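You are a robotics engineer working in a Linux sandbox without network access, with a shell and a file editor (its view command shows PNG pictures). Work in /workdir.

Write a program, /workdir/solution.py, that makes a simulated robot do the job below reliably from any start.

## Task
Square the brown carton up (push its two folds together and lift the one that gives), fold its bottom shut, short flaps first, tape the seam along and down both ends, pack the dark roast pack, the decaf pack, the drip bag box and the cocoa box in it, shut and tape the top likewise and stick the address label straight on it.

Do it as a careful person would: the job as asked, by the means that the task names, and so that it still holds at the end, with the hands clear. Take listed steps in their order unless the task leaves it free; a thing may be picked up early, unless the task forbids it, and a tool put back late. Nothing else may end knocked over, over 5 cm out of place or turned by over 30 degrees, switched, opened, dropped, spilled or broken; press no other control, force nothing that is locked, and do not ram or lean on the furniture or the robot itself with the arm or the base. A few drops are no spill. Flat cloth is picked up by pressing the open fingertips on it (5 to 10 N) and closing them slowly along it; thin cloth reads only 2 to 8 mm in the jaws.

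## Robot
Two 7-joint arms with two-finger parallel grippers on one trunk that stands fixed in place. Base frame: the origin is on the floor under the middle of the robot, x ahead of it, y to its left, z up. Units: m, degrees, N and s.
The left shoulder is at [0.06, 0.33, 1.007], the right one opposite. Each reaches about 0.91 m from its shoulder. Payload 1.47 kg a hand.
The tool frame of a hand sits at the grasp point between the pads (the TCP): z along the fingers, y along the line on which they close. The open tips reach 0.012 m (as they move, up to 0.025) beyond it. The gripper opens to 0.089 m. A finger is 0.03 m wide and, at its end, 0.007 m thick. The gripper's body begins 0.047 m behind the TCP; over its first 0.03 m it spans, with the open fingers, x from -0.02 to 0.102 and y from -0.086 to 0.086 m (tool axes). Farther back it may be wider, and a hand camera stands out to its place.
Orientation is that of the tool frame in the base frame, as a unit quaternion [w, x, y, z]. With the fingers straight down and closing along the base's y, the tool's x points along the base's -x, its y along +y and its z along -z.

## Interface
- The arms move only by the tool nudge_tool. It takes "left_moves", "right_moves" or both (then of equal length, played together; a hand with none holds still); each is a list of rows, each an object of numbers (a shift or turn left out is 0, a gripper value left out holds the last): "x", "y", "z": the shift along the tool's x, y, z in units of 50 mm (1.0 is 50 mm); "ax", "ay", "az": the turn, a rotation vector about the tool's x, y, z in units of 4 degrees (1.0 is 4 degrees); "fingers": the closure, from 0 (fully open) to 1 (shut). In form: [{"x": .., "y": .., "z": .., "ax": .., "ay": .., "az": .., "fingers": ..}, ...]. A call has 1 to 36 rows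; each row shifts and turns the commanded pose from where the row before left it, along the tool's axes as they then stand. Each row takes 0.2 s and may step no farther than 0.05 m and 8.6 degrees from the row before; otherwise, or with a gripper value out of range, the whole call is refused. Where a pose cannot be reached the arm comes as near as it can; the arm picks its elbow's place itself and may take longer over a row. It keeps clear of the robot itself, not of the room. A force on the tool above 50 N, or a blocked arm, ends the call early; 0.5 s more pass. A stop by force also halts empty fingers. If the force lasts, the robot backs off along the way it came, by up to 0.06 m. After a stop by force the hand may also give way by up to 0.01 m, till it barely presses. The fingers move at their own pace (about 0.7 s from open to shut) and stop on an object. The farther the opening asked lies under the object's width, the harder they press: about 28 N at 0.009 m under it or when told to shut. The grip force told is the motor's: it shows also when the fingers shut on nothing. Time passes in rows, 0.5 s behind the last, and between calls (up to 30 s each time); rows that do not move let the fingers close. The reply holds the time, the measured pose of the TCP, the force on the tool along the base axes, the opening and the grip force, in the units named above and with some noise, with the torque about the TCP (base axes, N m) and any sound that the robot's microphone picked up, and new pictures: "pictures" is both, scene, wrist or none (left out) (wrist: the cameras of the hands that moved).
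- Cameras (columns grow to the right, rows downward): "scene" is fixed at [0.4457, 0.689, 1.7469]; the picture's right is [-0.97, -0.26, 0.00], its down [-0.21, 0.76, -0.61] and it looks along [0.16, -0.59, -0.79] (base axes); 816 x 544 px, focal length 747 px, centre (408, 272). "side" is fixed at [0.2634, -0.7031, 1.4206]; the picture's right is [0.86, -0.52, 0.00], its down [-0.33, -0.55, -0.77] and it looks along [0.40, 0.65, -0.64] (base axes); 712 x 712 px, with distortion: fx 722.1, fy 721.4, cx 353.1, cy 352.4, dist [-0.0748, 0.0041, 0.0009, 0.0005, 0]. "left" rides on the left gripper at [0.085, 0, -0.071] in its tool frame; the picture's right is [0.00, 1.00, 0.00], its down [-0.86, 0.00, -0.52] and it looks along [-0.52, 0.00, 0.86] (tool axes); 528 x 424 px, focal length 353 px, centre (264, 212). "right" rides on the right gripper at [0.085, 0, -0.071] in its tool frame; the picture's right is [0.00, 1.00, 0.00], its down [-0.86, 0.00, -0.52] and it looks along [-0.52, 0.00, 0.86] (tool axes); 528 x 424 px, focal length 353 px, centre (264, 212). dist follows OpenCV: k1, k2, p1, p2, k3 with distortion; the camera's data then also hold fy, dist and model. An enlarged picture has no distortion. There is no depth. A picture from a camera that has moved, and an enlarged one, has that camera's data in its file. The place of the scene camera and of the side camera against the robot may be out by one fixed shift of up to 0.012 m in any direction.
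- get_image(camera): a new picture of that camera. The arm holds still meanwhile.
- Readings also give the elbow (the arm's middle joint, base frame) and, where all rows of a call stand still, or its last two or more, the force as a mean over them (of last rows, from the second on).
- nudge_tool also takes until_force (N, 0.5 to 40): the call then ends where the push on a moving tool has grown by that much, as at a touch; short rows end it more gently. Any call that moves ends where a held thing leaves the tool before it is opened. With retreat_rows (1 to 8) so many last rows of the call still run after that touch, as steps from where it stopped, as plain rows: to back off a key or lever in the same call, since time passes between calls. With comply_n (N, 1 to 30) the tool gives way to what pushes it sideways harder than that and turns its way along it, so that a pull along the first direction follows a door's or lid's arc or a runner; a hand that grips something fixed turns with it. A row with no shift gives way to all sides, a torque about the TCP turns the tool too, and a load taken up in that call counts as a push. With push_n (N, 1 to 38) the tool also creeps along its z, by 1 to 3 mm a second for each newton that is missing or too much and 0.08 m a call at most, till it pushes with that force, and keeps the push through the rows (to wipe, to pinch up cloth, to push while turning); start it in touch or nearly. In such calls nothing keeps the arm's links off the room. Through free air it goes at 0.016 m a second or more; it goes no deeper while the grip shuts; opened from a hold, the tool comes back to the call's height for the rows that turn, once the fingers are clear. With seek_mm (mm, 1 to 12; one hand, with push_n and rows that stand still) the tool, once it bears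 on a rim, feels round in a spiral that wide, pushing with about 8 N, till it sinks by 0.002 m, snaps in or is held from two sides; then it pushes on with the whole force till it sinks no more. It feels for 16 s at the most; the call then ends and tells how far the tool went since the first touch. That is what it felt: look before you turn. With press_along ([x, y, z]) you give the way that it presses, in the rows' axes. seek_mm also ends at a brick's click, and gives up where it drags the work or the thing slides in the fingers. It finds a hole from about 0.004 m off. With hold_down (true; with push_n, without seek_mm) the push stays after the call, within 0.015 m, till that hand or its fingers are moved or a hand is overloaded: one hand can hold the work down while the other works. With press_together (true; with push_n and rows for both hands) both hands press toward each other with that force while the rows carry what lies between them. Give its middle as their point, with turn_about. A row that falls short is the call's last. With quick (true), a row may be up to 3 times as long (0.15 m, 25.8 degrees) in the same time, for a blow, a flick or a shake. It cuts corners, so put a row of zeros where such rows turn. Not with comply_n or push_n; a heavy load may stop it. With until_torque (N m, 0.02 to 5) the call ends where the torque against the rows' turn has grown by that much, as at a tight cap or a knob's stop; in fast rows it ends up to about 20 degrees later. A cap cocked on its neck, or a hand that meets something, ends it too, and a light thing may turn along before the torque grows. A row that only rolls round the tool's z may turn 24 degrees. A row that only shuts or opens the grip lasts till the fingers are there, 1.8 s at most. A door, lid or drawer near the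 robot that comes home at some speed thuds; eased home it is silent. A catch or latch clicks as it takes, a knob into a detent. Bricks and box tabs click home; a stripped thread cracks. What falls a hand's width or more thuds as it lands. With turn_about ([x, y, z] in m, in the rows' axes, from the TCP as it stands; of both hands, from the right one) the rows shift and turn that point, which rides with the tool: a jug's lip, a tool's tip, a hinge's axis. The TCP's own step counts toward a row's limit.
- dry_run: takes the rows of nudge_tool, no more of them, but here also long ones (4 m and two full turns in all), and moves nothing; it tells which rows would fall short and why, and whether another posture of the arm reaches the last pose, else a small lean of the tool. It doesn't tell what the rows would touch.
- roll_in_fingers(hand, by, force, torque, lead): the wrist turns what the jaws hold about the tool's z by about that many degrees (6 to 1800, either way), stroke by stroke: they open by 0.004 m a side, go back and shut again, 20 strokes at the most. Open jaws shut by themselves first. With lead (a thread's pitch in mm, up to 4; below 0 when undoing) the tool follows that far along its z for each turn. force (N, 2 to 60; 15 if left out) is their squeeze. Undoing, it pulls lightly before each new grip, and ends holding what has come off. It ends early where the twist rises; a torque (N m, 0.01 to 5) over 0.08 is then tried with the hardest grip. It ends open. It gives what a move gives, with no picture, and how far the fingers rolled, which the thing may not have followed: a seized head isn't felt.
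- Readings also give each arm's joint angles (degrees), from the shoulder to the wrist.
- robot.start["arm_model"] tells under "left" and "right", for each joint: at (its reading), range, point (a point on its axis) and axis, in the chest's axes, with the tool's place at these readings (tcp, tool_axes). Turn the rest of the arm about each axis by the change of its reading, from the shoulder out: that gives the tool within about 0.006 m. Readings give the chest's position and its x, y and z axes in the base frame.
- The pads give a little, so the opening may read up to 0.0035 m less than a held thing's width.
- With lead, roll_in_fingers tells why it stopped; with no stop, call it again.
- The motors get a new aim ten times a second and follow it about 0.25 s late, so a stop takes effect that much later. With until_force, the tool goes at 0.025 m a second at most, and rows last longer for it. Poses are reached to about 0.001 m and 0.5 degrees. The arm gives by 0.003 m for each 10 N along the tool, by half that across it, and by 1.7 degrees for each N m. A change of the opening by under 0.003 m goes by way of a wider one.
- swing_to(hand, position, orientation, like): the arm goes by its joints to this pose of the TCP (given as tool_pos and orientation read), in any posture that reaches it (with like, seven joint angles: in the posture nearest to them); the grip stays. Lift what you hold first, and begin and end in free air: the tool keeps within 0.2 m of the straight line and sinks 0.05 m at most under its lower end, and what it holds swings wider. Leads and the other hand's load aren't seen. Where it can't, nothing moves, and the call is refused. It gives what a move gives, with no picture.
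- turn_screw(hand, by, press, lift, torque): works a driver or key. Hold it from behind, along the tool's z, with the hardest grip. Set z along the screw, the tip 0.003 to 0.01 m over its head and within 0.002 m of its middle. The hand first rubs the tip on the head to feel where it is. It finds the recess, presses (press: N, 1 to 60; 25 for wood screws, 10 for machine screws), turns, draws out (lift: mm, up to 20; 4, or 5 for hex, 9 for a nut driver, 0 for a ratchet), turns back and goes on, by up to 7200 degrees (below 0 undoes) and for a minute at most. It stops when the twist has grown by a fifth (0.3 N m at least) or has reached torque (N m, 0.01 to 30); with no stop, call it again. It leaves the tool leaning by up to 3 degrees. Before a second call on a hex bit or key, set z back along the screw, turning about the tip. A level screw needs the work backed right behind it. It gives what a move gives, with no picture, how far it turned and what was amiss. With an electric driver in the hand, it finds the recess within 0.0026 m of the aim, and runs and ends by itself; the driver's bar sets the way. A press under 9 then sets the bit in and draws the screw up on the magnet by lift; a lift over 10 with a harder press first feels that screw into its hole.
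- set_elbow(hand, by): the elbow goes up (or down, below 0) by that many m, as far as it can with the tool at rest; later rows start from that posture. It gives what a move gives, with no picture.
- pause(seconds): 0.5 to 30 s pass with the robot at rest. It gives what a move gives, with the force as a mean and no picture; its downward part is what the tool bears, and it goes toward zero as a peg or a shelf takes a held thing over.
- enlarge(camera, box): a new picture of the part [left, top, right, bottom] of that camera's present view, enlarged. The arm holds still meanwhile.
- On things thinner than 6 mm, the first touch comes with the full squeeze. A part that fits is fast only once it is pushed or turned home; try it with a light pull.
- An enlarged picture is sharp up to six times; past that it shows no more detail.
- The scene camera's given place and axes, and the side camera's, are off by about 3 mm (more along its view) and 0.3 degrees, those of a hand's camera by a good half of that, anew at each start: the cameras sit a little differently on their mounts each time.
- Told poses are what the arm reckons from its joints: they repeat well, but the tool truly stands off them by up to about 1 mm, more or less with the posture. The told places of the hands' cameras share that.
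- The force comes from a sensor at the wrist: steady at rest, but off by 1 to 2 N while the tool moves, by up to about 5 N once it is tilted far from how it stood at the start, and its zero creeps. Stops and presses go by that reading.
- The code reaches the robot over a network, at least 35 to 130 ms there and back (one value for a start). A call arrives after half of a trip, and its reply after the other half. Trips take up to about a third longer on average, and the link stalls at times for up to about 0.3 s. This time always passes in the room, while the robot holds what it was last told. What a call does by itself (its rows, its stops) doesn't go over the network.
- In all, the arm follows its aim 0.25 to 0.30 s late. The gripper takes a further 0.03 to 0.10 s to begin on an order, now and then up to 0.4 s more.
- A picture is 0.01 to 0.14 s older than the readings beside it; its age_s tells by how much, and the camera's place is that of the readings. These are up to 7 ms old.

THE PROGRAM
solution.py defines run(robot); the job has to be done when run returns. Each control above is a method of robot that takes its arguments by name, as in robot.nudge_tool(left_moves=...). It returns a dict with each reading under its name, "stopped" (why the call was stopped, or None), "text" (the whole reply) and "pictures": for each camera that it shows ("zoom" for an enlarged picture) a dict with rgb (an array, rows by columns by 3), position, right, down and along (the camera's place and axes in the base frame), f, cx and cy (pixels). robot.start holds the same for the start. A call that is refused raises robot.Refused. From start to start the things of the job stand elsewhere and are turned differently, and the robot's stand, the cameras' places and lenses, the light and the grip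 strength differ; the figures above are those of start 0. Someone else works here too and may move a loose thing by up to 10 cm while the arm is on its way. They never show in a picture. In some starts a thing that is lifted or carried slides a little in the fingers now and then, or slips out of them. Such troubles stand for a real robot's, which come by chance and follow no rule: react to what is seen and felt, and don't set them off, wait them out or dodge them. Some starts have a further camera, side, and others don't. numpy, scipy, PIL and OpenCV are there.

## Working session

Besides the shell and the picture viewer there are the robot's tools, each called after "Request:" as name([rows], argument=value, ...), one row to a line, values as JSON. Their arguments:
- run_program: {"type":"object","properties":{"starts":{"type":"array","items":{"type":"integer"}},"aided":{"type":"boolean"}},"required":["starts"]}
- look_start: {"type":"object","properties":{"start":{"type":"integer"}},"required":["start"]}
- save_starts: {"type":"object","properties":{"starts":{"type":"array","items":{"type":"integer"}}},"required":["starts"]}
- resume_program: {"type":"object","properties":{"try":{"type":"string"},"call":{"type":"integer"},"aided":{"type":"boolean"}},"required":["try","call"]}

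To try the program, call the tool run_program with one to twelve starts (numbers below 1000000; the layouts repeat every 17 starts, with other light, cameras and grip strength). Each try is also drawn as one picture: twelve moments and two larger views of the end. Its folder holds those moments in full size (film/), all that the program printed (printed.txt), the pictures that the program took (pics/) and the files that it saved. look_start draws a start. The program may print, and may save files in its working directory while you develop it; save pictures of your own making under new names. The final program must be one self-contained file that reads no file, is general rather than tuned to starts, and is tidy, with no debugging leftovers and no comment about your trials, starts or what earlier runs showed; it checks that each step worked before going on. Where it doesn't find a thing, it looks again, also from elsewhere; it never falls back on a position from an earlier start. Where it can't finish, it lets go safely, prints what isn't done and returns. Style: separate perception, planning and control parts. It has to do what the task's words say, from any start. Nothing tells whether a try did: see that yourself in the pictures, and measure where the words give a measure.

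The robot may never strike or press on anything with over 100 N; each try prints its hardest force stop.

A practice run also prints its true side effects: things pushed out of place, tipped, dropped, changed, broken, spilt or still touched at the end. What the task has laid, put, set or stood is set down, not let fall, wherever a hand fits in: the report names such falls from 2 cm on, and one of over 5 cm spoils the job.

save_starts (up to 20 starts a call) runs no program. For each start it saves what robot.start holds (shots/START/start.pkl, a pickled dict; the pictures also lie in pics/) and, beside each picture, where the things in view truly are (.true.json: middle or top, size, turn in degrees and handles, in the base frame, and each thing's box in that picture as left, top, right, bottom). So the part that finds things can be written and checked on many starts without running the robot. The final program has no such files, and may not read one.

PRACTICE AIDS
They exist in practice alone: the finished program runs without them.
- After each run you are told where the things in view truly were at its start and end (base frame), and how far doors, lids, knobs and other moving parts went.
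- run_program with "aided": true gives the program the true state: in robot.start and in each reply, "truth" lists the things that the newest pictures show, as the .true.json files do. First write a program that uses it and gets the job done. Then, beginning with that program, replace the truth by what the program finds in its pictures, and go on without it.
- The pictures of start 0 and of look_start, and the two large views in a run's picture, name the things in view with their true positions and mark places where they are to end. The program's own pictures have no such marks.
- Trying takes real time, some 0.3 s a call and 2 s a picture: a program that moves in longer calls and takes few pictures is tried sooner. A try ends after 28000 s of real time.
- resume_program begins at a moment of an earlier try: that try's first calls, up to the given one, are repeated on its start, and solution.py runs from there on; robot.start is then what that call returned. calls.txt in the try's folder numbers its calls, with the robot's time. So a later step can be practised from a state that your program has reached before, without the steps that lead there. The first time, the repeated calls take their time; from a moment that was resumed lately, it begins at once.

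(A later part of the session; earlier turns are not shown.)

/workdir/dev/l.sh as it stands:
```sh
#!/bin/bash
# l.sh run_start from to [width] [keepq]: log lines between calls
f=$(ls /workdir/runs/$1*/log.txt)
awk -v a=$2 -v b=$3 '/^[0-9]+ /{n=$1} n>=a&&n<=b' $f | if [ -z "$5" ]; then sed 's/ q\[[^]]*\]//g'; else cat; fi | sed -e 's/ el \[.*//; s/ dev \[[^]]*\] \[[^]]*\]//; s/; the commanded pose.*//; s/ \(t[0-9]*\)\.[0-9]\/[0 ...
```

Request:
run_program(starts=[160,151,156,149,152,153,157,158])

```text
start 160: the program ran to its end; ended at 118 s after 55 calls; force stops 0; side effects: none; picture: runs/078_start160/film.png
truly, at the start (base frame, m): brown carton middle [0.655, 0.1, 0.742], turned -90.0 degrees; dark roast pack middle [0.588, 0.28, 0.762], turned -95.0 degrees; brown carton inside top [0.605, 0.099, 0.838], turned -90.0 degrees; decaf pack middle [0.587, -0.27, 0.762], turned -26.0 degrees; drip bag box middle [0.876, 0.254, 0.76], turned -134.0 degrees; cocoa box middle [0.754, -0.317, 0.761], turned -1.0 degrees; address label middle [0.636, 0.43, 0.815], turned -94.0 degrees; brown carton back bottom flap middle [0.551, -0.091, 0.752], turned to 0.0 degrees (shut 90.0, open 0.0); brown carton right bottom flap middle [0.555, -0.106, 0.745], turned to -0.0 degrees (shut 90.0, open 0.0); brown carton front bottom flap middle [0.551, 0.099, 0.742], turned to 0.0 degrees (shut 90.0, open 0.0); brown carton left bottom flap middle [0.555, 0.114, 0.749], turned to 0.0 degrees (shut 90.0, open 0.0); brown carton back wall middle [0.655, -0.09, 0.752], turned to 178.0 degrees (shut 90.0, open 0.0); brown carton right wall middle [0.655, -0.106, 0.745], turned to 2.0 degrees (shut 90.0, open 0.0)
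truly, at the end (base frame, m): brown carton middle [0.674, 0.037, 0.891], turned 138.0 degrees; dark roast pack middle [0.588, 0.28, 0.762], turned -95.0 degrees; brown carton inside top [0.609, -0.035, 0.941], turned 138.0 degrees; decaf pack middle [0.551, -0.266, 0.762], turned -26.0 degrees; drip bag box middle [0.876, 0.254, 0.76], turned -134.0 degrees; cocoa box middle [0.754, -0.317, 0.761], turned -1.0 degrees; address label middle [0.636, 0.43, 0.815], turned -94.0 degrees; brown carton back bottom flap middle [0.546, -0.108, 0.995], turned to -0.0 degrees (shut 90.0, open 0.0); brown carton back wall middle [0.546, -0.108, 0.891], turned to 89.5 degrees (shut 90.0, open 0.0); brown carton right bottom flap middle [0.527, 0.039, 0.991], turned to 0.1 degrees (shut 90.0, open 0.0); brown carton left bottom flap middle [0.693, -0.11, 0.991], turned to 0.0 degrees (shut 90.0, open 0.0); brown carton right wall middle [0.527, 0.039, 0.891], turned to 90.5 degrees (shut 90.0, open 0.0); brown carton front bottom flap middle [0.674, 0.037, 0.995], turned to 0.0 degrees (shut 90.0, open 0.0); brown carton left wall middle [0.693, -0.11, 0.891], turned to 90.5 degrees (shut 90.0, open 0.0); brown carton back top flap middle [0.547, -0.107, 0.788], turned to 1.6 degrees (shut 90.0, open 0.0); label feeder middle [0.664, 0.429, 0.777], turned -94.0 degrees
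truly, parts that move: brown carton back bottom flap turns from 90 (shut) to 0 (open) degrees: 0 at the start, 0 to 0 on the way, -0 at the end; brown carton right bottom flap turns from 90 (shut) to 0 (open) degrees: -0 at the start, -0 to 0.1 on the way, 0.1 at the end; brown carton front bottom flap turns from 90 (shut) to 0 (open) degrees: 0 at the start, 0 to 0 on the way, 0 at the end; brown carton left bottom flap turns from 90 (shut) to 0 (open) degrees: 0 at the start, 0 to 0 on the way, 0 at the end; brown carton back wall turns from 90 (shut) to 0 (open) degrees: 178 at the start, 45 to 178 on the way, 89.5 at the end; brown carton right wall turns from 90 (shut) to 0 (open) degrees: 2 at the start, 2 to 135 on the way, 90.5 at the end; brown carton right top flap turns from 90 (shut) to 0 (open) degrees: -0 at the start, -0 to 0.1 on the way, 0.1 at the end; brown carton back top flap turns from 90 (shut) to 0 (open) degrees: 0 at the start, 0 to 1.6 on the way, 1.6 at the end
[39] tube off [2 25] dyaw -4.8 skew 7.4
[55] standing off [3 4] yaw -41.1 skew -0.2 t118

start 151: the program ran to its end; ended at 117 s after 56 calls; force stops 0; side effects: none; picture: runs/078_start151/film.png
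truly, at the start (base frame, m): brown carton middle [0.647, 0.043, 0.742], turned -91.0 degrees; dark roast pack middle [0.567, 0.209, 0.762], turned -4.0 degrees; brown carton inside top [0.597, 0.043, 0.838], turned -91.0 degrees; decaf pack middle [0.584, -0.319, 0.762], turned 175.0 degrees; drip bag box middle [0.604, 0.36, 0.76], turned 147.0 degrees; cocoa box middle [0.762, -0.336, 0.761], turned -10.0 degrees; address label middle [0.786, 0.304, 0.815], turned -75.0 degrees; brown carton left bottom flap middle [0.547, 0.059, 0.749], turned to 0.0 degrees (shut 90.0, open 0.0); brown carton front bottom flap middle [0.543, 0.044, 0.742], turned to 0.0 degrees (shut 90.0, open 0.0); brown carton left wall middle [0.647, 0.058, 0.749], turned to 2.0 degrees (shut 90.0, open 0.0); label feeder middle [0.813, 0.311, 0.777], turned -75.0 degrees; brown carton left top flap middle [0.747, 0.057, 0.749], turned to 0.0 degrees (shut 90.0, open 0.0)
truly, at the end (base frame, m): brown carton middle [0.678, 0.032, 0.891], turned 138.0 degrees; dark roast pack middle [0.567, 0.209, 0.762], turned -4.0 degrees; brown carton inside top [0.613, -0.04, 0.941], turned 138.0 degrees; decaf pack middle [0.565, -0.337, 0.762], turned 176.0 degrees; drip bag box middle [0.604, 0.36, 0.76], turned 147.0 degrees; cocoa box middle [0.762, -0.336, 0.761], turned -10.0 degrees; address label middle [0.786, 0.304, 0.815], turned -75.0 degrees; brown carton back bottom flap middle [0.544, -0.108, 0.995], turned to -0.0 degrees (shut 90.0, open 0.0); brown carton back wall middle [0.544, -0.108, 0.891], turned to 91.7 degrees (shut 90.0, open 0.0); brown carton right bottom flap middle [0.529, 0.037, 0.991], turned to 0.0 degrees (shut 90.0, open 0.0); brown carton left bottom flap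 middle [0.694, -0.113, 0.991], turned to 0.0 degrees (shut 90.0, open 0.0); brown carton right wall middle [0.528, 0.037, 0.891], turned to 88.3 degrees (shut 90.0, open 0.0); brown carton left wall middle [0.694, -0.113, 0.891], turned to 88.3 degrees (shut 90.0, open 0.0); brown carton front bottom flap middle [0.678, 0.032, 0.995], turned to 0.0 degrees (shut 90.0, open 0.0); brown carton back top flap middle [0.545, -0.107, 0.788], turned to 0.8 degrees (shut 90.0, open 0.0); brown carton right top flap middle [0.529, 0.037, 0.792], turned to 0.1 degrees (shut 90.0, open 0.0)
truly, parts that move: brown carton left bottom flap turns from 90 (shut) to 0 (open) degrees: 0 at the start, 0 to 0 on the way, 0 at the end; brown carton front bottom flap turns from 90 (shut) to 0 (open) degrees: 0 at the start, 0 to 0 on the way, 0 at the end; brown carton left wall turns from 90 (shut) to 0 (open) degrees: 2 at the start, 2 to 132.7 on the way, 88.3 at the end; brown carton left top flap turns from 90 (shut) to 0 (open) degrees: 0 at the start, 0 to 0 on the way, 0 at the end; brown carton back bottom flap turns from 90 (shut) to 0 (open) degrees: 0 at the start, 0 to 0 on the way, -0 at the end; brown carton back wall turns from 90 (shut) to 0 (open) degrees: 178 at the start, 47.3 to 178 on the way, 91.7 at the end; brown carton back top flap turns from 90 (shut) to 0 (open) degrees: 0 at the start, 0 to 0.8 on the way, 0.8 at the end; brown carton right bottom flap turns from 90 (shut) to 0 (open) degrees: -0 at the start, -0 to -0 on the way, 0 at the end
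[40] tube off [0 3] dyaw -0.3 skew -3.0
[56] standing off [5 -1] yaw -41.5 skew -2.2 t117

start 156: the program ran to its end; ended at 134 s after 67 calls; force stops 0; side effects: none; picture: runs/078_start156/film.png
truly, at the start (base frame, m): brown carton middle [0.648, 0.022, 0.742], turned -88.0 degrees; dark roast pack middle [0.567, 0.272, 0.762], turned -90.0 degrees; brown carton inside top [0.598, 0.02, 0.838], turned -88.0 degrees; decaf pack middle [0.601, -0.317, 0.762], turned -10.0 degrees; drip bag box middle [0.706, 0.206, 0.76], turned -176.0 degrees; cocoa box middle [0.77, -0.325, 0.761], turned -153.0 degrees; address label middle [0.642, 0.326, 0.815], turned -90.0 degrees; brown carton back bottom flap middle [0.551, -0.171, 0.752], turned to 0.0 degrees (shut 90.0, open 0.0); brown carton front bottom flap middle [0.544, 0.018, 0.742], turned to 0.0 degrees (shut 90.0, open 0.0); brown carton left bottom flap middle [0.547, 0.034, 0.749], turned to 0.0 degrees (shut 90.0, open 0.0); brown carton back wall middle [0.654, -0.168, 0.752], turned to 178.0 degrees (shut 90.0, open 0.0); brown carton left wall middle [0.647, 0.037, 0.749], turned to 2.0 degrees (shut 90.0, open 0.0); brown carton back top flap middle [0.758, -0.164, 0.752], turned to 0.0 degrees (shut 90.0, open 0.0); brown carton left top flap middle [0.747, 0.04, 0.749], turned to 0.0 degrees (shut 90.0, open 0.0); brown carton front top flap middle [0.752, 0.025, 0.742], turned to 0.0 degrees (shut 90.0, open 0.0)
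truly, at the end (base frame, m): brown carton middle [0.687, 0.023, 0.891], turned 139.0 degrees; dark roast pack middle [0.567, 0.272, 0.762], turned -90.0 degrees; brown carton inside top [0.623, -0.049, 0.941], turned 139.0 degrees; decaf pack middle [0.569, -0.335, 0.762], turned -10.0 degrees; drip bag box middle [0.719, 0.184, 0.76], turned -176.0 degrees; cocoa box middle [0.77, -0.325, 0.761], turned -153.0 degrees; address label middle [0.642, 0.326, 0.815], turned -90.0 degrees; brown carton back bottom flap middle [0.542, -0.106, 0.995], turned to -0.0 degrees (shut 90.0, open 0.0); brown carton back wall middle [0.542, -0.106, 0.891], turned to 96.9 degrees (shut 90.0, open 0.0); brown carton right bottom flap middle [0.531, 0.033, 0.991], turned to 0.1 degrees (shut 90.0, open 0.0); brown carton left bottom flap middle [0.698, -0.116, 0.991], turned to 0.0 degrees (shut 90.0, open 0.0); brown carton right wall middle [0.531, 0.033, 0.891], turned to 83.1 degrees (shut 90.0, open 0.0); brown carton left wall middle [0.698, -0.116, 0.891], turned to 83.1 degrees (shut 90.0, open 0.0); brown carton back top flap middle [0.543, -0.105, 0.788], turned to 1.1 degrees (shut 90.0, open 0.0); brown carton front bottom flap middle [0.687, 0.023, 0.995], turned to 0.0 degrees (shut 90.0, open 0.0); label feeder middle [0.67, 0.326, 0.777], turned -90.0 degrees
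truly, parts that move: brown carton back bottom flap turns from 90 (shut) to 0 (open) degrees: 0 at the start, 0 to 0 on the way, -0 at the end; brown carton front bottom flap turns from 90 (shut) to 0 (open) degrees: 0 at the start, 0 to 0 on the way, 0 at the end; brown carton left bottom flap turns from 90 (shut) to 0 (open) degrees: 0 at the start, 0 to 0 on the way, 0 at the end; brown carton back wall turns from 90 (shut) to 0 (open) degrees: 178 at the start, 45 to 178 on the way, 96.9 at the end; brown carton left wall turns from 90 (shut) to 0 (open) degrees: 2 at the start, 2 to 135 on the way, 83.1 at the end; brown carton back top flap turns from 90 (shut) to 0 (open) degrees: 0 at the start, -0.5 to 1.1 on the way, 1.1 at the end; brown carton left top flap turns from 90 (shut) to 0 (open) degrees: 0 at the start, 0 to 0 on the way, 0 at the end; brown carton front top flap turns from 90 (shut) to 0 (open) degrees: 0 at the start, 0 to 2.4 on the way, 0.3 at the end
[51] tube off [2 -1] dyaw -0.8 skew 8.7
[67] standing off [6 -5] yaw -41.6 skew -6.5 t134

start 149: the program ran to its end; ended at 122 s after 56 calls; force stops 0; side effects: none; picture: runs/078_start149/film.png
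truly, at the start (base frame, m): brown carton middle [0.68, 0.035, 0.742], turned -90.0 degrees; dark roast pack middle [0.539, 0.235, 0.762], turned 117.0 degrees; brown carton inside top [0.63, 0.035, 0.838], turned -90.0 degrees; decaf pack middle [0.585, -0.332, 0.762], turned -2.0 degrees; drip bag box middle [0.591, 0.359, 0.76], turned -90.0 degrees; cocoa box middle [0.71, -0.332, 0.761], turned 2.0 degrees; address label middle [0.678, 0.335, 0.815], turned -90.0 degrees; brown carton back bottom flap middle [0.576, -0.155, 0.752], turned to 0.0 degrees (shut 90.0, open 0.0); brown carton right bottom flap middle [0.58, -0.17, 0.745], turned to -0.0 degrees (shut 90.0, open 0.0); brown carton left bottom flap middle [0.58, 0.05, 0.749], turned to 0.0 degrees (shut 90.0, open 0.0); brown carton back wall middle [0.68, -0.155, 0.752], turned to 178.0 degrees (shut 90.0, open 0.0); brown carton right wall middle [0.68, -0.17, 0.745], turned to 2.0 degrees (shut 90.0, open 0.0); brown carton front bottom flap middle [0.576, 0.035, 0.742], turned to 0.0 degrees (shut 90.0, open 0.0); label feeder middle [0.706, 0.335, 0.777], turned -90.0 degrees
truly, at the end (base frame, m): brown carton middle [0.676, 0.034, 0.891], turned 138.0 degrees; dark roast pack middle [0.539, 0.235, 0.762], turned 117.0 degrees; brown carton inside top [0.612, -0.039, 0.941], turned 138.0 degrees; decaf pack middle [0.585, -0.332, 0.762], turned -2.0 degrees; drip bag box middle [0.591, 0.359, 0.76], turned -90.0 degrees; cocoa box middle [0.686, -0.346, 0.761], turned 2.0 degrees; address label middle [0.678, 0.335, 0.815], turned -90.0 degrees; brown carton back bottom flap middle [0.543, -0.107, 0.995], turned to -0.0 degrees (shut 90.0, open 0.0); brown carton back wall middle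 [0.543, -0.107, 0.891], turned to 91.8 degrees (shut 90.0, open 0.0); brown carton right bottom flap middle [0.526, 0.037, 0.991], turned to 0.2 degrees (shut 90.0, open 0.0); brown carton left bottom flap middle [0.693, -0.111, 0.991], turned to 0.0 degrees (shut 90.0, open 0.0); brown carton right wall middle [0.526, 0.037, 0.891], turned to 88.2 degrees (shut 90.0, open 0.0); brown carton left wall middle [0.693, -0.111, 0.891], turned to 88.2 degrees (shut 90.0, open 0.0); brown carton front bottom flap middle [0.676, 0.034, 0.995], turned to 0.0 degrees (shut 90.0, open 0.0); brown carton back top flap middle [0.544, -0.107, 0.788], turned to 0.9 degrees (shut 90.0, open 0.0); brown carton right top flap middle [0.526, 0.037, 0.792], turned to 0.1 degrees (shut 90.0, open 0.0)
truly, parts that move: brown carton back bottom flap turns from 90 (shut) to 0 (open) degrees: 0 at the start, 0 to 0 on the way, -0 at the end; brown carton right bottom flap turns from 90 (shut) to 0 (open) degrees: -0 at the start, -0 to 0.2 on the way, 0.2 at the end; brown carton left bottom flap turns from 90 (shut) to 0 (open) degrees: 0 at the start, 0 to 0 on the way, 0 at the end; brown carton back wall turns from 90 (shut) to 0 (open) degrees: 178 at the start, 45 to 178 on the way, 91.8 at the end; brown carton right wall turns from 90 (shut) to 0 (open) degrees: 2 at the start, 2 to 135 on the way, 88.2 at the end; brown carton front bottom flap turns from 90 (shut) to 0 (open) degrees: 0 at the start, 0 to 0 on the way, 0 at the end; brown carton right top flap turns from 90 (shut) to 0 (open) degrees: -0 at the start, -0 to 0.1 on the way, 0.1 at the end; brown carton back top flap turns from 90 (shut) to 0 (open) degrees: 0 at the start, -0.5 to 0.9 on the way, 0.9 at the end
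[39] tube off [4 7] dyaw -0.2 skew 8.8
[56] standing off [3 1] yaw -41.8 skew -1.6 t122

start 152: the program ran to its end; ended at 141 s after 68 calls; force stops 0; side effects: none; picture: runs/078_start152/film.png
truly, at the start (base frame, m): brown carton middle [0.678, -0.035, 0.742], turned -94.0 degrees; dark roast pack middle [0.615, 0.31, 0.762], turned -143.0 degrees; brown carton inside top [0.629, -0.032, 0.838], turned -94.0 degrees; decaf pack middle [0.641, -0.402, 0.762], turned -14.0 degrees; drip bag box middle [0.726, 0.149, 0.76], turned 110.0 degrees; cocoa box middle [0.858, -0.316, 0.761], turned -26.0 degrees; address label middle [0.729, 0.314, 0.815], turned -97.0 degrees; brown carton back bottom flap middle [0.562, -0.217, 0.752], turned to 0.0 degrees (shut 90.0, open 0.0); brown carton right bottom flap middle [0.564, -0.233, 0.745], turned to -0.0 degrees (shut 90.0, open 0.0); brown carton back wall middle [0.665, -0.225, 0.752], turned to 178.0 degrees (shut 90.0, open 0.0); brown carton right wall middle [0.664, -0.24, 0.745], turned to 2.0 degrees (shut 90.0, open 0.0); brown carton front bottom flap middle [0.575, -0.028, 0.742], turned to 0.0 degrees (shut 90.0, open 0.0); brown carton left bottom flap middle [0.58, -0.013, 0.749], turned to 0.0 degrees (shut 90.0, open 0.0); brown carton left wall middle [0.679, -0.02, 0.749], turned to 2.0 degrees (shut 90.0, open 0.0); brown carton back top flap middle [0.769, -0.232, 0.752], turned to 0.0 degrees (shut 90.0, open 0.0); brown carton right top flap middle [0.764, -0.247, 0.745], turned to -0.0 degrees (shut 90.0, open 0.0)
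truly, at the end (base frame, m): brown carton middle [0.673, 0.035, 0.891], turned 138.0 degrees; dark roast pack middle [0.615, 0.31, 0.762], turned -143.0 degrees; brown carton inside top [0.609, -0.037, 0.941], turned 138.0 degrees; decaf pack middle [0.615, -0.416, 0.762], turned -14.0 degrees; drip bag box middle [0.749, 0.136, 0.76], turned 110.0 degrees; cocoa box middle [0.858, -0.316, 0.761], turned -26.0 degrees; address label middle [0.729, 0.314, 0.815], turned -97.0 degrees; brown carton back bottom flap middle [0.546, -0.111, 0.995], turned to -0.0 degrees (shut 90.0, open 0.0); brown carton back wall middle [0.546, -0.111, 0.891], turned to 89.2 degrees (shut 90.0, open 0.0); brown carton right bottom flap middle [0.526, 0.037, 0.991], turned to 0.2 degrees (shut 90.0, open 0.0); brown carton left bottom flap middle [0.693, -0.113, 0.991], turned to 0.0 degrees (shut 90.0, open 0.0); brown carton right wall middle [0.526, 0.037, 0.891], turned to 90.8 degrees (shut 90.0, open 0.0); brown carton front bottom flap middle [0.673, 0.035, 0.995], turned to 0.0 degrees (shut 90.0, open 0.0); brown carton left wall middle [0.693, -0.113, 0.891], turned to 90.8 degrees (shut 90.0, open 0.0); brown carton back top flap middle [0.547, -0.11, 0.788], turned to 1.3 degrees (shut 90.0, open 0.0); brown carton right top flap middle [0.526, 0.037, 0.792], turned to 0.1 degrees (shut 90.0, open 0.0)
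truly, parts that move: brown carton back bottom flap turns from 90 (shut) to 0 (open) degrees: 0 at the start, 0 to 0 on the way, -0 at the end; brown carton right bottom flap turns from 90 (shut) to 0 (open) degrees: -0 at the start, -0 to 0.2 on the way, 0.2 at the end; brown carton back wall turns from 90 (shut) to 0 (open) degrees: 178 at the start, 45.9 to 178 on the way, 89.2 at the end; brown carton right wall turns from 90 (shut) to 0 (open) degrees: 2 at the start, 2 to 134.1 on the way, 90.8 at the end; brown carton front bottom flap turns from 90 (shut) to 0 (open) degrees: 0 at the start, 0 to 0 on the way, 0 at the end; brown carton left bottom flap turns from 90 (shut) to 0 (open) degrees: 0 at the start, 0 to 0 on the way, 0 at the end; brown carton left wall turns from 90 (shut) to 0 (open) degrees: 2 at the start, 2 to 134.1 on the way, 90.8 at the end; brown carton back top flap turns from 90 (shut) to 0 (open) degrees: 0 at the start, -0.2 to 1.3 on the way, 1.3 at the end
[52] tube off [-1 2] dyaw -0.4 skew 2.7
[68] standing off [2 -1] yaw -41.1 skew 0.1 t141

start 153: the program ran to its end; ended at 139 s after 67 calls; force stops 0; side effects: none; picture: runs/078_start153/film.png
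truly, at the start (base frame, m): brown carton middle [0.651, -0.057, 0.742], turned -100.0 degrees; dark roast pack middle [0.549, 0.25, 0.762], turned -173.0 degrees; brown carton inside top [0.602, -0.049, 0.838], turned -100.0 degrees; decaf pack middle [0.603, -0.402, 0.762], turned -12.0 degrees; drip bag box middle [0.665, 0.134, 0.76], turned -173.0 degrees; cocoa box middle [0.793, -0.38, 0.761], turned -6.0 degrees; address label middle [0.654, 0.247, 0.815], turned -86.0 degrees; brown carton back bottom flap middle [0.517, -0.227, 0.752], turned to 0.0 degrees (shut 90.0, open 0.0); brown carton right bottom flap middle [0.519, -0.243, 0.745], turned to -0.0 degrees (shut 90.0, open 0.0); brown carton left bottom flap middle [0.555, -0.026, 0.749], turned to 0.0 degrees (shut 90.0, open 0.0); brown carton back wall middle [0.62, -0.245, 0.752], turned to 178.0 degrees (shut 90.0, open 0.0); brown carton front bottom flap middle [0.549, -0.04, 0.742], turned to 0.0 degrees (shut 90.0, open 0.0); brown carton right wall middle [0.617, -0.26, 0.745], turned to 2.0 degrees (shut 90.0, open 0.0); label feeder middle [0.682, 0.249, 0.777], turned -86.0 degrees; brown carton left wall middle [0.653, -0.042, 0.749], turned to 2.0 degrees (shut 90.0, open 0.0); brown carton back top flap middle [0.722, -0.262, 0.752], turned to 0.0 degrees (shut 90.0, open 0.0)
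truly, at the end (base frame, m): brown carton middle [0.673, 0.008, 0.891], turned 138.0 degrees; dark roast pack middle [0.549, 0.25, 0.762], turned -173.0 degrees; brown carton inside top [0.608, -0.064, 0.941], turned 138.0 degrees; decaf pack middle [0.57, -0.436, 0.762], turned -12.0 degrees; drip bag box middle [0.692, 0.141, 0.76], turned -173.0 degrees; cocoa box middle [0.793, -0.38, 0.761], turned -6.0 degrees; address label middle [0.654, 0.247, 0.815], turned -86.0 degrees; brown carton back bottom flap middle [0.546, -0.138, 0.995], turned to -0.0 degrees (shut 90.0, open 0.0); brown carton back wall middle [0.546, -0.138, 0.891], turned to 89.1 degrees (shut 90.0, open 0.0); brown carton left bottom flap middle [0.693, -0.139, 0.991], turned to 0.0 degrees (shut 90.0, open 0.0); brown carton right bottom flap middle [0.526, 0.01, 0.991], turned to 0.0 degrees (shut 90.0, open 0.0); brown carton left wall middle [0.693, -0.139, 0.891], turned to 90.9 degrees (shut 90.0, open 0.0); brown carton back top flap middle [0.547, -0.137, 0.788], turned to 1.9 degrees (shut 90.0, open 0.0); brown carton right wall middle [0.526, 0.01, 0.891], turned to 90.9 degrees (shut 90.0, open 0.0); brown carton front bottom flap middle [0.673, 0.008, 0.995], turned to 0.0 degrees (shut 90.0, open 0.0); label feeder middle [0.682, 0.249, 0.777], turned -86.0 degrees
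truly, parts that move: brown carton back bottom flap turns from 90 (shut) to 0 (open) degrees: 0 at the start, 0 to 0 on the way, -0 at the end; brown carton right bottom flap turns from 90 (shut) to 0 (open) degrees: -0 at the start, -0 to -0 on the way, 0 at the end; brown carton left bottom flap turns from 90 (shut) to 0 (open) degrees: 0 at the start, 0 to 0 on the way, 0 at the end; brown carton back wall turns from 90 (shut) to 0 (open) degrees: 178 at the start, 45 to 178 on the way, 89.1 at the end; brown carton front bottom flap turns from 90 (shut) to 0 (open) degrees: 0 at the start, 0 to 0 on the way, 0 at the end; brown carton right wall turns from 90 (shut) to 0 (open) degrees: 2 at the start, 2 to 135 on the way, 90.9 at the end; brown carton left wall turns from 90 (shut) to 0 (open) degrees: 2 at the start, 2 to 135 on the way, 90.9 at the end; brown carton back top flap turns from 90 (shut) to 0 (open) degrees: 0 at the start, 0 to 1.9 on the way, 1.9 at the end
[51] tube off [-2 0] dyaw -0.6 skew 7.1
[67] standing off [2 3] yaw -40.6 skew 0.0 t139

start 157: the program ran to its end; ended at 134 s after 67 calls; force stops 0; side effects: none; picture: runs/078_start157/film.png
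truly, at the start (base frame, m): brown carton middle [0.694, 0.093, 0.742], turned -105.0 degrees; dark roast pack middle [0.621, 0.399, 0.762], turned -149.0 degrees; brown carton inside top [0.646, 0.106, 0.838], turned -105.0 degrees; decaf pack middle [0.562, -0.261, 0.762], turned 10.0 degrees; drip bag box middle [0.694, 0.271, 0.76], turned -3.0 degrees; cocoa box middle [0.763, -0.271, 0.761], turned -11.0 degrees; address label middle [0.758, 0.414, 0.815], turned -120.0 degrees; brown carton back bottom flap middle [0.546, -0.064, 0.752], turned to 0.0 degrees (shut 90.0, open 0.0); brown carton right bottom flap middle [0.545, -0.08, 0.745], turned to -0.0 degrees (shut 90.0, open 0.0); brown carton back wall middle [0.646, -0.091, 0.752], turned to 178.0 degrees (shut 90.0, open 0.0); brown carton right wall middle [0.642, -0.106, 0.745], turned to 2.0 degrees (shut 90.0, open 0.0)
truly, at the end (base frame, m): brown carton middle [0.674, 0.036, 0.891], turned 138.0 degrees; dark roast pack middle [0.621, 0.399, 0.762], turned -149.0 degrees; brown carton inside top [0.609, -0.036, 0.941], turned 138.0 degrees; decaf pack middle [0.591, -0.31, 0.762], turned 10.0 degrees; drip bag box middle [0.681, 0.292, 0.76], turned -9.0 degrees; cocoa box middle [0.763, -0.271, 0.761], turned -11.0 degrees; address label middle [0.758, 0.414, 0.815], turned -120.0 degrees; brown carton back bottom flap middle [0.545, -0.108, 0.995], turned to -0.0 degrees (shut 90.0, open 0.0); brown carton back wall middle [0.545, -0.108, 0.891], turned to 90.0 degrees (shut 90.0, open 0.0); brown carton right bottom flap middle [0.526, 0.038, 0.991], turned to 0.2 degrees (shut 90.0, open 0.0); brown carton left bottom flap middle [0.693, -0.111, 0.991], turned to 0.0 degrees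 (shut 90.0, open 0.0); brown carton right wall middle [0.526, 0.038, 0.891], turned to 90.0 degrees (shut 90.0, open 0.0); brown carton front bottom flap middle [0.674, 0.036, 0.995], turned to 0.0 degrees (shut 90.0, open 0.0); brown carton left wall middle [0.693, -0.111, 0.891], turned to 90.0 degrees (shut 90.0, open 0.0); brown carton back top flap middle [0.546, -0.108, 0.788], turned to 1.3 degrees (shut 90.0, open 0.0); brown carton right top flap middle [0.526, 0.038, 0.792], turned to 0.1 degrees (shut 90.0, open 0.0)
truly, parts that move: brown carton back bottom flap turns from 90 (shut) to 0 (open) degrees: 0 at the start, 0 to 0 on the way, -0 at the end; brown carton right bottom flap turns from 90 (shut) to 0 (open) degrees: -0 at the start, -0 to 0.2 on the way, 0.2 at the end; brown carton back wall turns from 90 (shut) to 0 (open) degrees: 178 at the start, 45 to 178 on the way, 90 at the end; brown carton right wall turns from 90 (shut) to 0 (open) degrees: 2 at the start, 2 to 135 on the way, 90 at the end; brown carton right top flap turns from 90 (shut) to 0 (open) degrees: -0 at the start, -0 to 0.2 on the way, 0.1 at the end; brown carton back top flap turns from 90 (shut) to 0 (open) degrees: 0 at the start, 0 to 1.3 on the way, 1.3 at the end; brown carton front bottom flap turns from 90 (shut) to 0 (open) degrees: 0 at the start, 0 to 0 on the way, 0 at the end; brown carton left wall turns from 90 (shut) to 0 (open) degrees: 2 at the start, 2 to 135 on the way, 90 at the end
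[51] tube off [6 28] dyaw -0.0 skew 6.9
[67] standing off [1 -2] yaw -42.0 skew 0.1 t134

start 158: the program ran to its end; ended at 124 s after 55 calls; force stops 0; side effects: none; picture: runs/078_start158/film.png
truly, at the start (base frame, m): brown carton middle [0.641, -0.076, 0.742], turned -97.0 degrees; dark roast pack middle [0.542, 0.22, 0.762], turned -98.0 degrees; brown carton inside top [0.592, -0.071, 0.838], turned -97.0 degrees; decaf pack middle [0.588, -0.423, 0.762], turned -7.0 degrees; drip bag box middle [0.798, 0.073, 0.76], turned 0.0 degrees; cocoa box middle [0.696, -0.443, 0.761], turned -1.0 degrees; address label middle [0.68, 0.266, 0.815], turned -86.0 degrees; brown carton back bottom flap middle [0.516, -0.253, 0.752], turned to 0.0 degrees (shut 90.0, open 0.0); brown carton right bottom flap middle [0.518, -0.269, 0.745], turned to -0.0 degrees (shut 90.0, open 0.0); brown carton left bottom flap middle [0.543, -0.05, 0.749], turned to 0.0 degrees (shut 90.0, open 0.0); brown carton front bottom flap middle [0.538, -0.065, 0.742], turned to 0.0 degrees (shut 90.0, open 0.0); brown carton back wall middle [0.619, -0.265, 0.752], turned to 178.0 degrees (shut 90.0, open 0.0); brown carton right wall middle [0.617, -0.28, 0.745], turned to 2.0 degrees (shut 90.0, open 0.0); brown carton left wall middle [0.643, -0.061, 0.749], turned to 2.0 degrees (shut 90.0, open 0.0); label feeder middle [0.708, 0.267, 0.777], turned -86.0 degrees; brown carton back top flap middle [0.722, -0.277, 0.752], turned to 0.0 degrees (shut 90.0, open 0.0)
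truly, at the end (base frame, m): brown carton middle [0.672, 0.028, 0.891], turned 138.0 degrees; dark roast pack middle [0.542, 0.22, 0.762], turned -98.0 degrees; brown carton inside top [0.608, -0.044, 0.941], turned 138.0 degrees; decaf pack middle [0.578, -0.459, 0.762], turned -7.0 degrees; drip bag box middle [0.798, 0.073, 0.76], turned 0.0 degrees; cocoa box middle [0.696, -0.443, 0.761], turned -1.0 degrees; address label middle [0.68, 0.266, 0.815], turned -86.0 degrees; brown carton back bottom flap middle [0.544, -0.117, 0.995], turned to -0.0 degrees (shut 90.0, open 0.0); brown carton back wall middle [0.544, -0.117, 0.891], turned to 89.8 degrees (shut 90.0, open 0.0); brown carton right bottom flap middle [0.525, 0.031, 0.991], turned to 0.2 degrees (shut 90.0, open 0.0); brown carton left bottom flap middle [0.691, -0.119, 0.991], turned to 0.0 degrees (shut 90.0, open 0.0); brown carton right wall middle [0.525, 0.03, 0.891], turned to 90.2 degrees (shut 90.0, open 0.0); brown carton left wall middle [0.691, -0.119, 0.891], turned to 90.2 degrees (shut 90.0, open 0.0); brown carton back top flap middle [0.544, -0.116, 0.788], turned to 1.0 degrees (shut 90.0, open 0.0); brown carton front bottom flap middle [0.672, 0.028, 0.995], turned to 0.0 degrees (shut 90.0, open 0.0); label feeder middle [0.708, 0.267, 0.777], turned -86.0 degrees
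truly, parts that move: brown carton back bottom flap turns from 90 (shut) to 0 (open) degrees: 0 at the start, 0 to 0 on the way, -0 at the end; brown carton right bottom flap turns from 90 (shut) to 0 (open) degrees: -0 at the start, -0 to 0.2 on the way, 0.2 at the end; brown carton left bottom flap turns from 90 (shut) to 0 (open) degrees: 0 at the start, 0 to 0 on the way, 0 at the end; brown carton front bottom flap turns from 90 (shut) to 0 (open) degrees: 0 at the start, 0 to 0 on the way, 0 at the end; brown carton back wall turns from 90 (shut) to 0 (open) degrees: 178 at the start, 45.9 to 178 on the way, 89.8 at the end; brown carton right wall turns from 90 (shut) to 0 (open) degrees: 2 at the start, 2 to 134.1 on the way, 90.2 at the end; brown carton left wall turns from 90 (shut) to 0 (open) degrees: 2 at the start, 2 to 134.1 on the way, 90.2 at the end; brown carton back top flap turns from 90 (shut) to 0 (open) degrees: 0 at the start, -0.1 to 1 on the way, 1 at the end
[39] tube off [-2 -5] dyaw -0.1 skew 4.1
[55] standing off [-0 1] yaw -41.5 skew 0.0 t124
```

```bash
cd /workdir; dev/l.sh 078_start156 36 67 170; grep -h "left wall turns" -r runs/07[37]*/ 2>/dev/null | head; ls runs/077_start156
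```

```text
36 l[643 142 766] F[-2.7 21.5 2.1] w0 | r[660 -284 773] F[1.4 -21.4 0.2] w0 
37 l[643 140 804] F[-1.1 17.5 1.5] w0 | r[660 -284 773] F[1.3 -17.6 -1.0] w0 
 # squeeze 17.6 tq [-0.37 0.02 0.01]
38 l[642 117 876] F[-0.1 7.3 2.5] w0 | r[659 -287 771] F[0.8 -7.5 -1.4] w0 
 # squeeze2 7.5 tq [-0.15 -0.03 -0.00]
39 l[644 63 978] F[0.0 1.6 4.4] w0 | r[653 -146 767] F[0.9 -3.1 -1.2] w0 
40 r[659 -285 986] F[0.3 0.1 0.0] w0 
41 l[648 -50 905] F[-0.8 0.7 2.4] w0 
42 
43 l[641 128 1023] F[0.2 -0.1 0.0] w0 
44 l[450 299 1080] F[0.1 -0.1 0.1] w0 | r[451 -300 1080] F[0.3 0.1 0.1] w0 
45 l[422 198 1154] F[0.1 0.3 0.4] w89 | r[421 -258 1154] F[0.3 -0.2 -0.1] w89 
46 pic left squaring the carton up
 
47 pic right squaring the carton up
 
 > carton TUBE
48 l[422 198 1154] F[-0.2 0.2 0.6] w89 | r[421 -258 1154] F[0.1 -0.1 0.2] w89 
49 pic left carton TUBE
 
50 pic right carton TUBE
 
 fit TUBE [649 -31 854] 1.7 skew 8.7 [1 -0] sup 0.80
51 l[450 300 1081] F[0.0 -0.2 0.1] w89 | r[450 -300 1080] F[0.2 -0.2 -0.1] w89 
 < [649 -31 854] 1.7 skew 8.7 z [-1.00 -0.03 0.00] sup 0.80
 done? True
PRINT tube off [2 -1] dyaw -0.8 skew 8.7
=== STEP standing it bottom-up call 51
52 l[638 112 886] F[0.1 0.0 0.3] w0 | r[661 -161 878] F[0.2 0.1 0.1] w89 
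53 
54 l[640 93 886] F[-0.2 1.4 1.2] w0 | r[662 -144 878] F[-0.1 -1.0 -0.2] w89 
55 l[641 91 886] F[0.1 4.1 1.1] w0 | r[663 -141 879] F[0.1 -4.0 0.5] w89 
56 l[642 91 886] F[-0.3 8.5 1.8] w0 | r[664 -140 879] F[-0.4 -8.8 1.5] w89 
57 l[643 90 886] F[-2.0 11.0 3.5] w0 | r[665 -140 879] F[0.1 -10.5 1.5] w89 
58 l[711 43 944] F[8.0 7.5 0.2] w0 | r[556 -131 933] F[-8.1 -7.9 -1.5] w89 
59 l[711 44 902] F[7.7 7.2 0.2] w0 | r[555 -131 891] F[-7.6 -7.6 -1.2] w89 
60 l[712 44 895] F[7.6 8.2 6.8] w0 | r[556 -131 882] F[-8.5 -8.1 6.9] w89 
61 l[714 45 887] F[-0.1 0.4 0.1] w0 | r[550 -138 880] F[0.2 -0.2 0.3] w89 
62 l[696 137 968] F[-0.1 -0.1 0.1] w0 | r[526 -164 980] F[0.1 -0.2 -0.1] w89 
63 l[451 300 1080] F[0.2 -0.6 -0.3] w0 | r[451 -299 1080] F[0.2 0.3 0.2] w89 
 > carton bottom.open
64 l[419 194 1191] F[-0.1 0.4 -0.1] w89 | r[418 -266 1191] F[0.2 -0.1 -0.1] w89 
65 pic left carton bottom.open
 
66 pic right carton bottom.open
 
 fit bottom.open [614 -41 891] -41.6 skew -6.5 [-0 1] sup 0.95
67 l[450 300 1081] F[0.2 0.0 0.0] w89 | r[450 -301 1081] F[0.6 -0.1 0.0] w89 
 < [614 -41 891] -41.6 skew -6.5 z [0.00 -0.00 1.00] sup 0.95
 done? True
PRINT standing off [6 -5] yaw -41.6 skew -6.5 t134
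calls.txt
film
film.png
pics
printed.txt
solution.py
```

```bash
cd /workdir; for f in runs/06[457]*/log.txt runs/069*/log.txt runs/07[1456]*/log.txt runs/078*/log.txt; do [ -f $f ] && echo "$(echo $f | cut -d/ -f2) $(grep -E '^   < .*skew' $f | grep -v 'z \[0.00 0.00 1.00\] sup 0.00' >/dev/null; awk '/> carton/{c=$3} /^   < /{if(c!=""){printf "%s:%s ", substr(c,1,1) substr(c,index(c,".")+1,2), $7; c=""}}' $f)"; done | cut -c1-230
```

```text
064_start51 TTU:7.5 BBO:0.4 BBO:-2.4 BBO:-0.8 BBO:-1.7 TTO:1.1 TTO:1.0 TTO:1.1 TTO:1.1 TTO:1.1 TTO:1.1 TTO:3.5 TTO:2.2 TTO:2.2 
064_start52 TTU:7.8 BBO:-2.5 BBO:-1.7 BBO:-1.2 BBO:-1.1 TTO:0.6 TTO:0.2 TTO:0.3 TTO:-0.2 TTO:0.0 TTO:0.2 TTO:-0.0 TTO:0.4 
064_start53 TTU:1.6 BBO:1.8 BBO:1.8 BBO:1.8 
064_start55 TTU:7.1 BBO:-0.7 BBO:-0.2 BBO:-0.3 BBO:-0.7 TTO:-0.3 TTO:-0.5 TTO:-0.4 TTO:-0.5 TTO:-0.5 TTO:-0.6 TTO:-0.5 TTO:0.5 TTO:1.9 TTO:-0.7 TTO:-0.4 
064_start57 TTU:6.6 BBO:-3.0 BBO:-1.9 BBO:-0.8 BBO:0.1 BBO:-1.6 TTO:1.5 TTO:1.3 TTO:1.4 TTO:1.1 TTO:1.1 TTO:2.3 TTO:4.9 TTO:3.8 TTO:3.5 
064_start60 TTU:8.8 BBO:-1.5 BBO:-1.7 BBO:-1.8 BBO:-1.7 BBO:-1.5 TTO:2.5 TTO:2.1 TTO:2.6 TTO:2.3 TTO:2.3 TTO:2.2 TTO:2.2 TTO:2.3 TTO:2.4 
064_start61 TTU:8.7 BBO:-8.2 BBO:-1.1 BBO:-2.0 BBO:-2.8 TTO:2.0 TTO:1.9 TTO:1.8 TTO:1.8 TTO:1.9 TTO:1.8 TTO:1.8 TTO:1.9 
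064_start62 TTU:2.5 BBO:-3.4 BBO:-2.3 BBO:-1.0 BBO:-2.4 TTO:1.0 TTO:1.0 TTO:0.8 TTO:1.1 TTO:0.9 TTO:1.7 TTO:2.9 TTO:0.4 TTO:0.6 
064_start63 TTU:7.4 BBO:-8.5 BBO:-1.2 BBO:-2.0 BBO:-1.5 BBO:-1.9 BBO:-1.5 BBO:-1.4 TTO:0.5 TTO:1.0 TTO:1.1 TTO:0.8 
064_start65 TTU:3.9 BBO:-0.1 BBO:-1.7 BBO:-1.0 BBO:-1.8 TTO:-0.0 TTO:0.2 TTO:0.2 TTO:0.0 TTO:0.2 TTO:1.0 TTO:2.9 TTO:0.8 TTO:0.9 
064_start66 TTU:7.4 BBO:-2.1 BBO:-1.6 BBO:-1.5 BBO:-2.1 TTO:0.7 TTO:0.8 TTO:0.6 TTO:0.6 TTO:0.6 TTO:0.7 TTO:0.9 TTO:0.5 
064_start67 TTU:-0.6 BBO:0.2 BBO:-1.0 BBO:0.1 BBO:-1.0 BBO:-1.5 BBO:-0.4 BBO:-1.9 BBO:-1.6 BBO:-1.8 BBO:-1.7 BBO:-1.7 BBO:-0.3 BBO:-1.9 BBO:-1.4 
065_start69 TTU:4.4 bop:-3.3 bfo:-2.8 bfo:-1.5 bsh:-2.0 top:1.7 top:1.6 top:1.6 top:1.6 top:1.7 tfo:1.8 tsh:1.7 tfo:1.7 
065_start70 TTU:8.7 bop:-2.9 bfo:-1.3 bfo:-1.0 bsh:-1.5 top:1.4 top:1.5 top:1.6 top:1.4 top:1.3 tfo:2.7 tfo:5.2 tsh:1.7 tsh:1.7 
065_start73 TTU:7.6 bop:0.1 bfo:-1.1 bfo:-1.2 bsh:-1.2 top:1.1 top:1.3 top:1.2 top:1.3 top:1.1 tfo:1.0 tfo:2.4 tsh:0.6 tsh:0.6 
065_start75 TTU:0.1 bop:-2.3 bfo:-1.4 bfo:-1.8 bsh:-2.2 top:1.2 top:0.6 top:1.2 top:1.0 top:0.7 top:0.9 tfo:2.2 tfo:4.6 tsh:2.2 tsh:1.8 
065_start76 TTU:3.0 bop:-9.6 bfo:-1.9 bfo:-2.3 bsh:-2.4 top:1.6 top:1.5 top:1.7 top:1.4 top:1.6 tfo:2.6 tfo:4.2 tsh:2.6 tsh:2.6 
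065_start78 TTU:7.6 bop:-7.2 bfo:-1.9 bfo:-1.7 bsh:-3.5 top:0.1 top:0.8 top:0.8 top:1.0 top:0.9 tfo:2.0 tfo:1.9 tsh:0.6 tsh:1.5 
065_start80 TTU:-1.9 bop:-9.8 bfo:-1.2 bfo:-1.3 bsh:-2.1 top:1.5 top:1.7 top:1.6 top:1.7 top:1.5 top:1.4 tfo:3.4 tfo:4.2 tsh:2.4 tsh:2.6 
065_start81 TTU:8.0 bop:-0.5 bfo:-0.9 bfo:-1.0 bsh:-1.1 top:1.3 top:1.2 top:1.2 top:1.3 top:1.2 tfo:2.1 tfo:2.3 tsh:1.4 tsh:1.4 
065_start83 TTU:7.3 bop:-2.1 bfo:-2.0 bfo:-1.2 bsh:-1.9 top:0.9 top:0.5 top:0.8 top:0.9 top:0.6 tfo:1.4 tfo:3.7 tsh:1.9 tsh:1.8 
065_start84 TTU:7.2 bop:-0.1 bfo:-2.1 bfo:-0.2 bsh:-1.8 top:0.9 top:0.8 top:0.6 top:0.7 top:0.7 tfo:0.4 tfo:4.4 tsh:0.0 tsh:0.0 
067_start100 TTU:8.5 bop:-2.6 bfo:-2.1 bfo:-1.5 bsh:-2.2 top:1.4 top:1.2 top:1.5 top:1.2 top:1.4 tfo:1.1 tfo:2.4 tsh:2.0 tsh:2.1 
067_start103 TTU:5.5 bop:-1.4 bfo:-0.9 bfo:-0.6 bsh:-0.9 top:0.5 top:0.6 top:0.5 top:0.5 top:0.6 top:0.5 tfo:1.2 tfo:2.4 tsh:1.0 tsh:1.0 
067_start105 TTU:6.4 bop:-6.2 bfo:-1.4 bfo:-2.3 bsh:-1.9 top:2.2 top:2.0 top:1.9 top:2.0 top:1.9 top:2.0 tfo:2.6 tfo:3.0 tsh:2.3 tsh:2.1 
067_start109 TTU:7.5 bop:-0.8 bfo:-2.3 bfo:-0.9 bsh:-1.4 top:1.3 top:0.9 top:1.0 top:1.0 top:1.1 tfo:0.5 tfo:1.5 tsh:0.8 tsh:0.8 
067_start111 TTU:6.9 bop:-3.6 bfo:-2.1 bfo:-1.4 bsh:-1.9 top:1.7 top:1.9 top:1.9 top:1.9 top:1.8 top:1.8 tfo:1.2 tfo:3.7 tsh:2.4 tsh:2.5 
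069_start18 TTU:7.6 bop:-4.3 bfo:-1.6 bsh:-1.6 bsh:-1.5 bsh:-1.6 bsh:-1.5 bsh:-1.5 
069_start19 TTU:7.7 bop:-2.5 bfo:-1.8 bfo:-0.6 bsh:0.9 bsh:1.5 bsh:1.8 bsh:0.5 bsh:1.8 
069_start20 TTU:7.6 bop:-6.8 bfo:-2.2 bsh:-2.7 bsh:-2.9 bsh:-2.6 bsh:-2.7 bsh:-3.2 
069_start21 TTU:7.4 bop:-0.5 bfo:-1.9 bsh:-1.6 bsh:-1.1 bsh:-1.0 bsh:-1.0 bsh:0.2 bsh:-0.1 top:-0.6 top:-0.6 top:-0.4 top:-0.6 top:-0.7 top:-0.5 top:-0.5 tfo:-0.9 tsh:-0.9 tfo:0.6 tsh:-0.1 tsh:-0.3 
069_start22 TTU:5.8 bop:-0.9 bfo:-0.7 bsh:-0.7 bsh:-0.8 bsh:-0.7 bsh:-1.0 bsh:-0.8 
069_start23 TTU:5.3 bop:-3.6 bfo:-2.9 bsh:-2.9 bsh:-2.8 bsh:-2.8 bsh:-3.2 bsh:-2.7 
069_start24 TTU:7.7 bop:-3.4 bfo:-2.6 bfo:-1.4 bsh:-1.6 top:1.2 top:1.2 top:1.3 top:1.0 top:1.2 tfo:1.5 tfo:3.2 tsh:0.9 tsh:1.0 tsh:0.9 tsh:0.8 tsh:0.8 
069_start25 TTU:7.9 bop:-11.6 bfo:-1.4 bsh:-1.6 bsh:-4.6 bsh:-1.5 bsh:-3.2 top:-0.5 top:-0.4 top:-0.3 top:-0.1 top:-0.2 top:0.3 top:-0.5 tfo:1.7 tfo:2.7 tsh:1.8 tsh:3.5 tfo:3.3 tsh:1.5 tsh:1.9 tsh:1.5 tsh:1.6 
071_start28 TTU:7.3 bop:-3.8 bfo:-2.3 bfo:-0.9 bsh:-1.7 top:0.7 top:0.7 top:0.8 top:1.1 top:0.9 tfo:1.3 tsh:1.4 tfo:1.5 tsh:0.2 tsh:1.3 tsh:1.3 tsh:1.2 
071_start29 TTU:7.4 bop:-6.6 bfo:-1.5 bsh:-0.1 bfo:-0.2 bfo:0.2 bsh:-0.4 top:-1.1 top:-1.0 top:-1.0 
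071_start30 TTU:-0.5 bop:-5.4 bfo:-4.3 bfo:-0.9 bsh:-4.2 
071_start31 TTU:5.8 bop:-0.6 bfo:-0.7 bsh:-1.0 bsh:-1.0 bsh:-0.2 bsh:-0.5 bsh:-0.0 bsh:-1.1 top:-1.2 top:-1.4 top:-1.8 top:-1.7 top:-1.8 tfo:0.1 tfo:0.8 tsh:0.0 tfo:0.9 tsh:0.5 tsh:1.1 
071_start32 TTU:-3.9 bop:-2.9 bfo:-2.2 bfo:-1.6 bsh:-0.7 bfo:-1.1 bfo:-0.7 bsh:-0.6 top:-0.7 top:-0.7 top:-0.9 top:-0.7 top:-0.8 tfo:1.5 tfo:2.8 tsh:-1.0 
071_start33 TTU:3.0 bop:-0.5 bfo:-1.7 bsh:-2.0 
076_start128 
078_start149 TTU:8.8 bop:-1.6 
078_start151 TTU:-3.0 bop:-2.2 
078_start152 TTU:2.7 bop:0.1 
078_start153 TTU:7.1 bop:0.0 
078_start156 TTU:8.7 bop:-6.5 
078_start157 TTU:6.9 bop:0.1 
078_start158 TTU:4.1 bop:0.0 
078_start160 TTU:7.4 bop:-0.2 
```

```bash
cd /workdir; cat dev/seams.py | head -50; cat dev/seams2.py; cat runs/077_start151/printed.txt runs/077_start156/printed.txt
```

```text
import glob, json, sys, os, pickle, cv2, numpy as np
sys.path.insert(0,'/workdir/src_073')
import solution_clean as S
def load(p,grey=None):
    j=json.load(open(p[:-4]+'.json')); j['rgb']=cv2.imread(p)[...,::-1]
    return j
ref=np.array(json.load(open('runs/073_start128/pics/205_right.json'))['along'])
out=pickle.load(open('dev/seams.pkl','rb')) if os.path.exists('dev/seams.pkl') else {}
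for d in sorted(glob.glob('runs/06[4-9]_*')+glob.glob('runs/0[7-9]*')):
    ps=[p for p in sorted(glob.glob(d+'/pics/*.png'),key=lambda p:int(p.split('/')[-1].split('_')[0])) if p.endswith(('left.png','right.png'))]
    for i,p in enumerate(ps):
        if not p.endswith('right.png') or i<6 or p in out: continue
        j=json.load(open(p[:-4]+'.json'))
        if np.dot(j['along'],ref)>0.995 and abs(j['position'][1]+0.35)<0.08 and ps[i-1].endswith('left.png'):
            op=S.BOTTOM if j['position'][2]>1.145 else S.TOP
            greys={}
            for q in ps:
                h='left' if 'left' in q else 'right'
                if not q.split('/')[-1].startswith('000') and h not in greys: greys[h]=S.View(load(q),S.FULL_WIDTH).grey
            four=ps[i-3:i+1]
            vs=[S.View(load(q),S.FULL_WIDTH,greys['left' if 'left' in q else 'right']) for q in four]
            near=S.Place(np.array(j['position'])-S.rot(S.Z,-42)@(0.22,-0.22,0.30),-42)
            box=S.find_carton(vs[:2],[(op.shut,near)])
            if box is None: print('nofit',p); continue
            out[p]=(op.name,four,greys,box.point,box.yaw)
pickle.dump(out,open('dev/seams.pkl','wb')); print(len(out))
import glob, json, sys, os, pickle, cv2, numpy as np
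sys.path.insert(0,'/workdir/src_073')
import solution_clean as S
def load(p):
    j=json.load(open(p[:-4]+'.json')); j['rgb']=cv2.imread(p)[...,::-1]
    return j
out=pickle.load(open('dev/seams.pkl','rb'))
keys=[k for k in out if len(sys.argv)<2 or any(a in k for a in sys.argv[1:])]
ims=[]
for p in keys:
    name,four,greys,pt,yaw=out[p]; box=S.Place(pt,yaw)
    vs=[S.View(load(q),S.FULL_WIDTH,greys['left' if 'left' in q else 'right']) for q in four]
    ys=np.arange(-0.04,0.04,0.001)
    def strip(v,pts): return v.sample(v.rgb,v.project(pts))
    top=np.array([[box.at(x,y,S.LID) for x in np.arange(-S.END,S.END,0.001)] for y in ys])
    near=np.array([[box.at(-S.END,y,S.LID-d) for d in np.arange(0.06,0,-0.001)] for y in ys])
    far=np.array([[box.at(S.END,y,S.LID-d) for d in np.arange(0,0.06,0.001)] for y in ys])
    parts=[strip(vs[2],near),strip(vs[1],top),strip(vs[3],far)]
    im=np.hstack([np.clip(a/np.median(a)*120,0,255) for a in parts]).astype(np.uint8)[...,::-1].copy()
    im=cv2.resize(im,(350,64),interpolation=cv2.INTER_AREA)
    cv2.putText(im,p.split('/')[1].replace('start','')+' '+name[0],(62,11),0,0.4,(255,255,255),1); im[:,-2:]=0; im[-1]=0; ims.append(im)
while len(ims)%5: ims.append(ims[0]*0)
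cv2.imwrite('v/seams.png',np.vstack([np.hstack(ims[i:i+5]) for i in range(0,len(ims),5)]))
While squaring the carton up: the right hand has met nothing.
The carton is packed, taped and labelled.
While squaring the carton up: the right hand has met nothing.
The carton is packed, taped and labelled.
```

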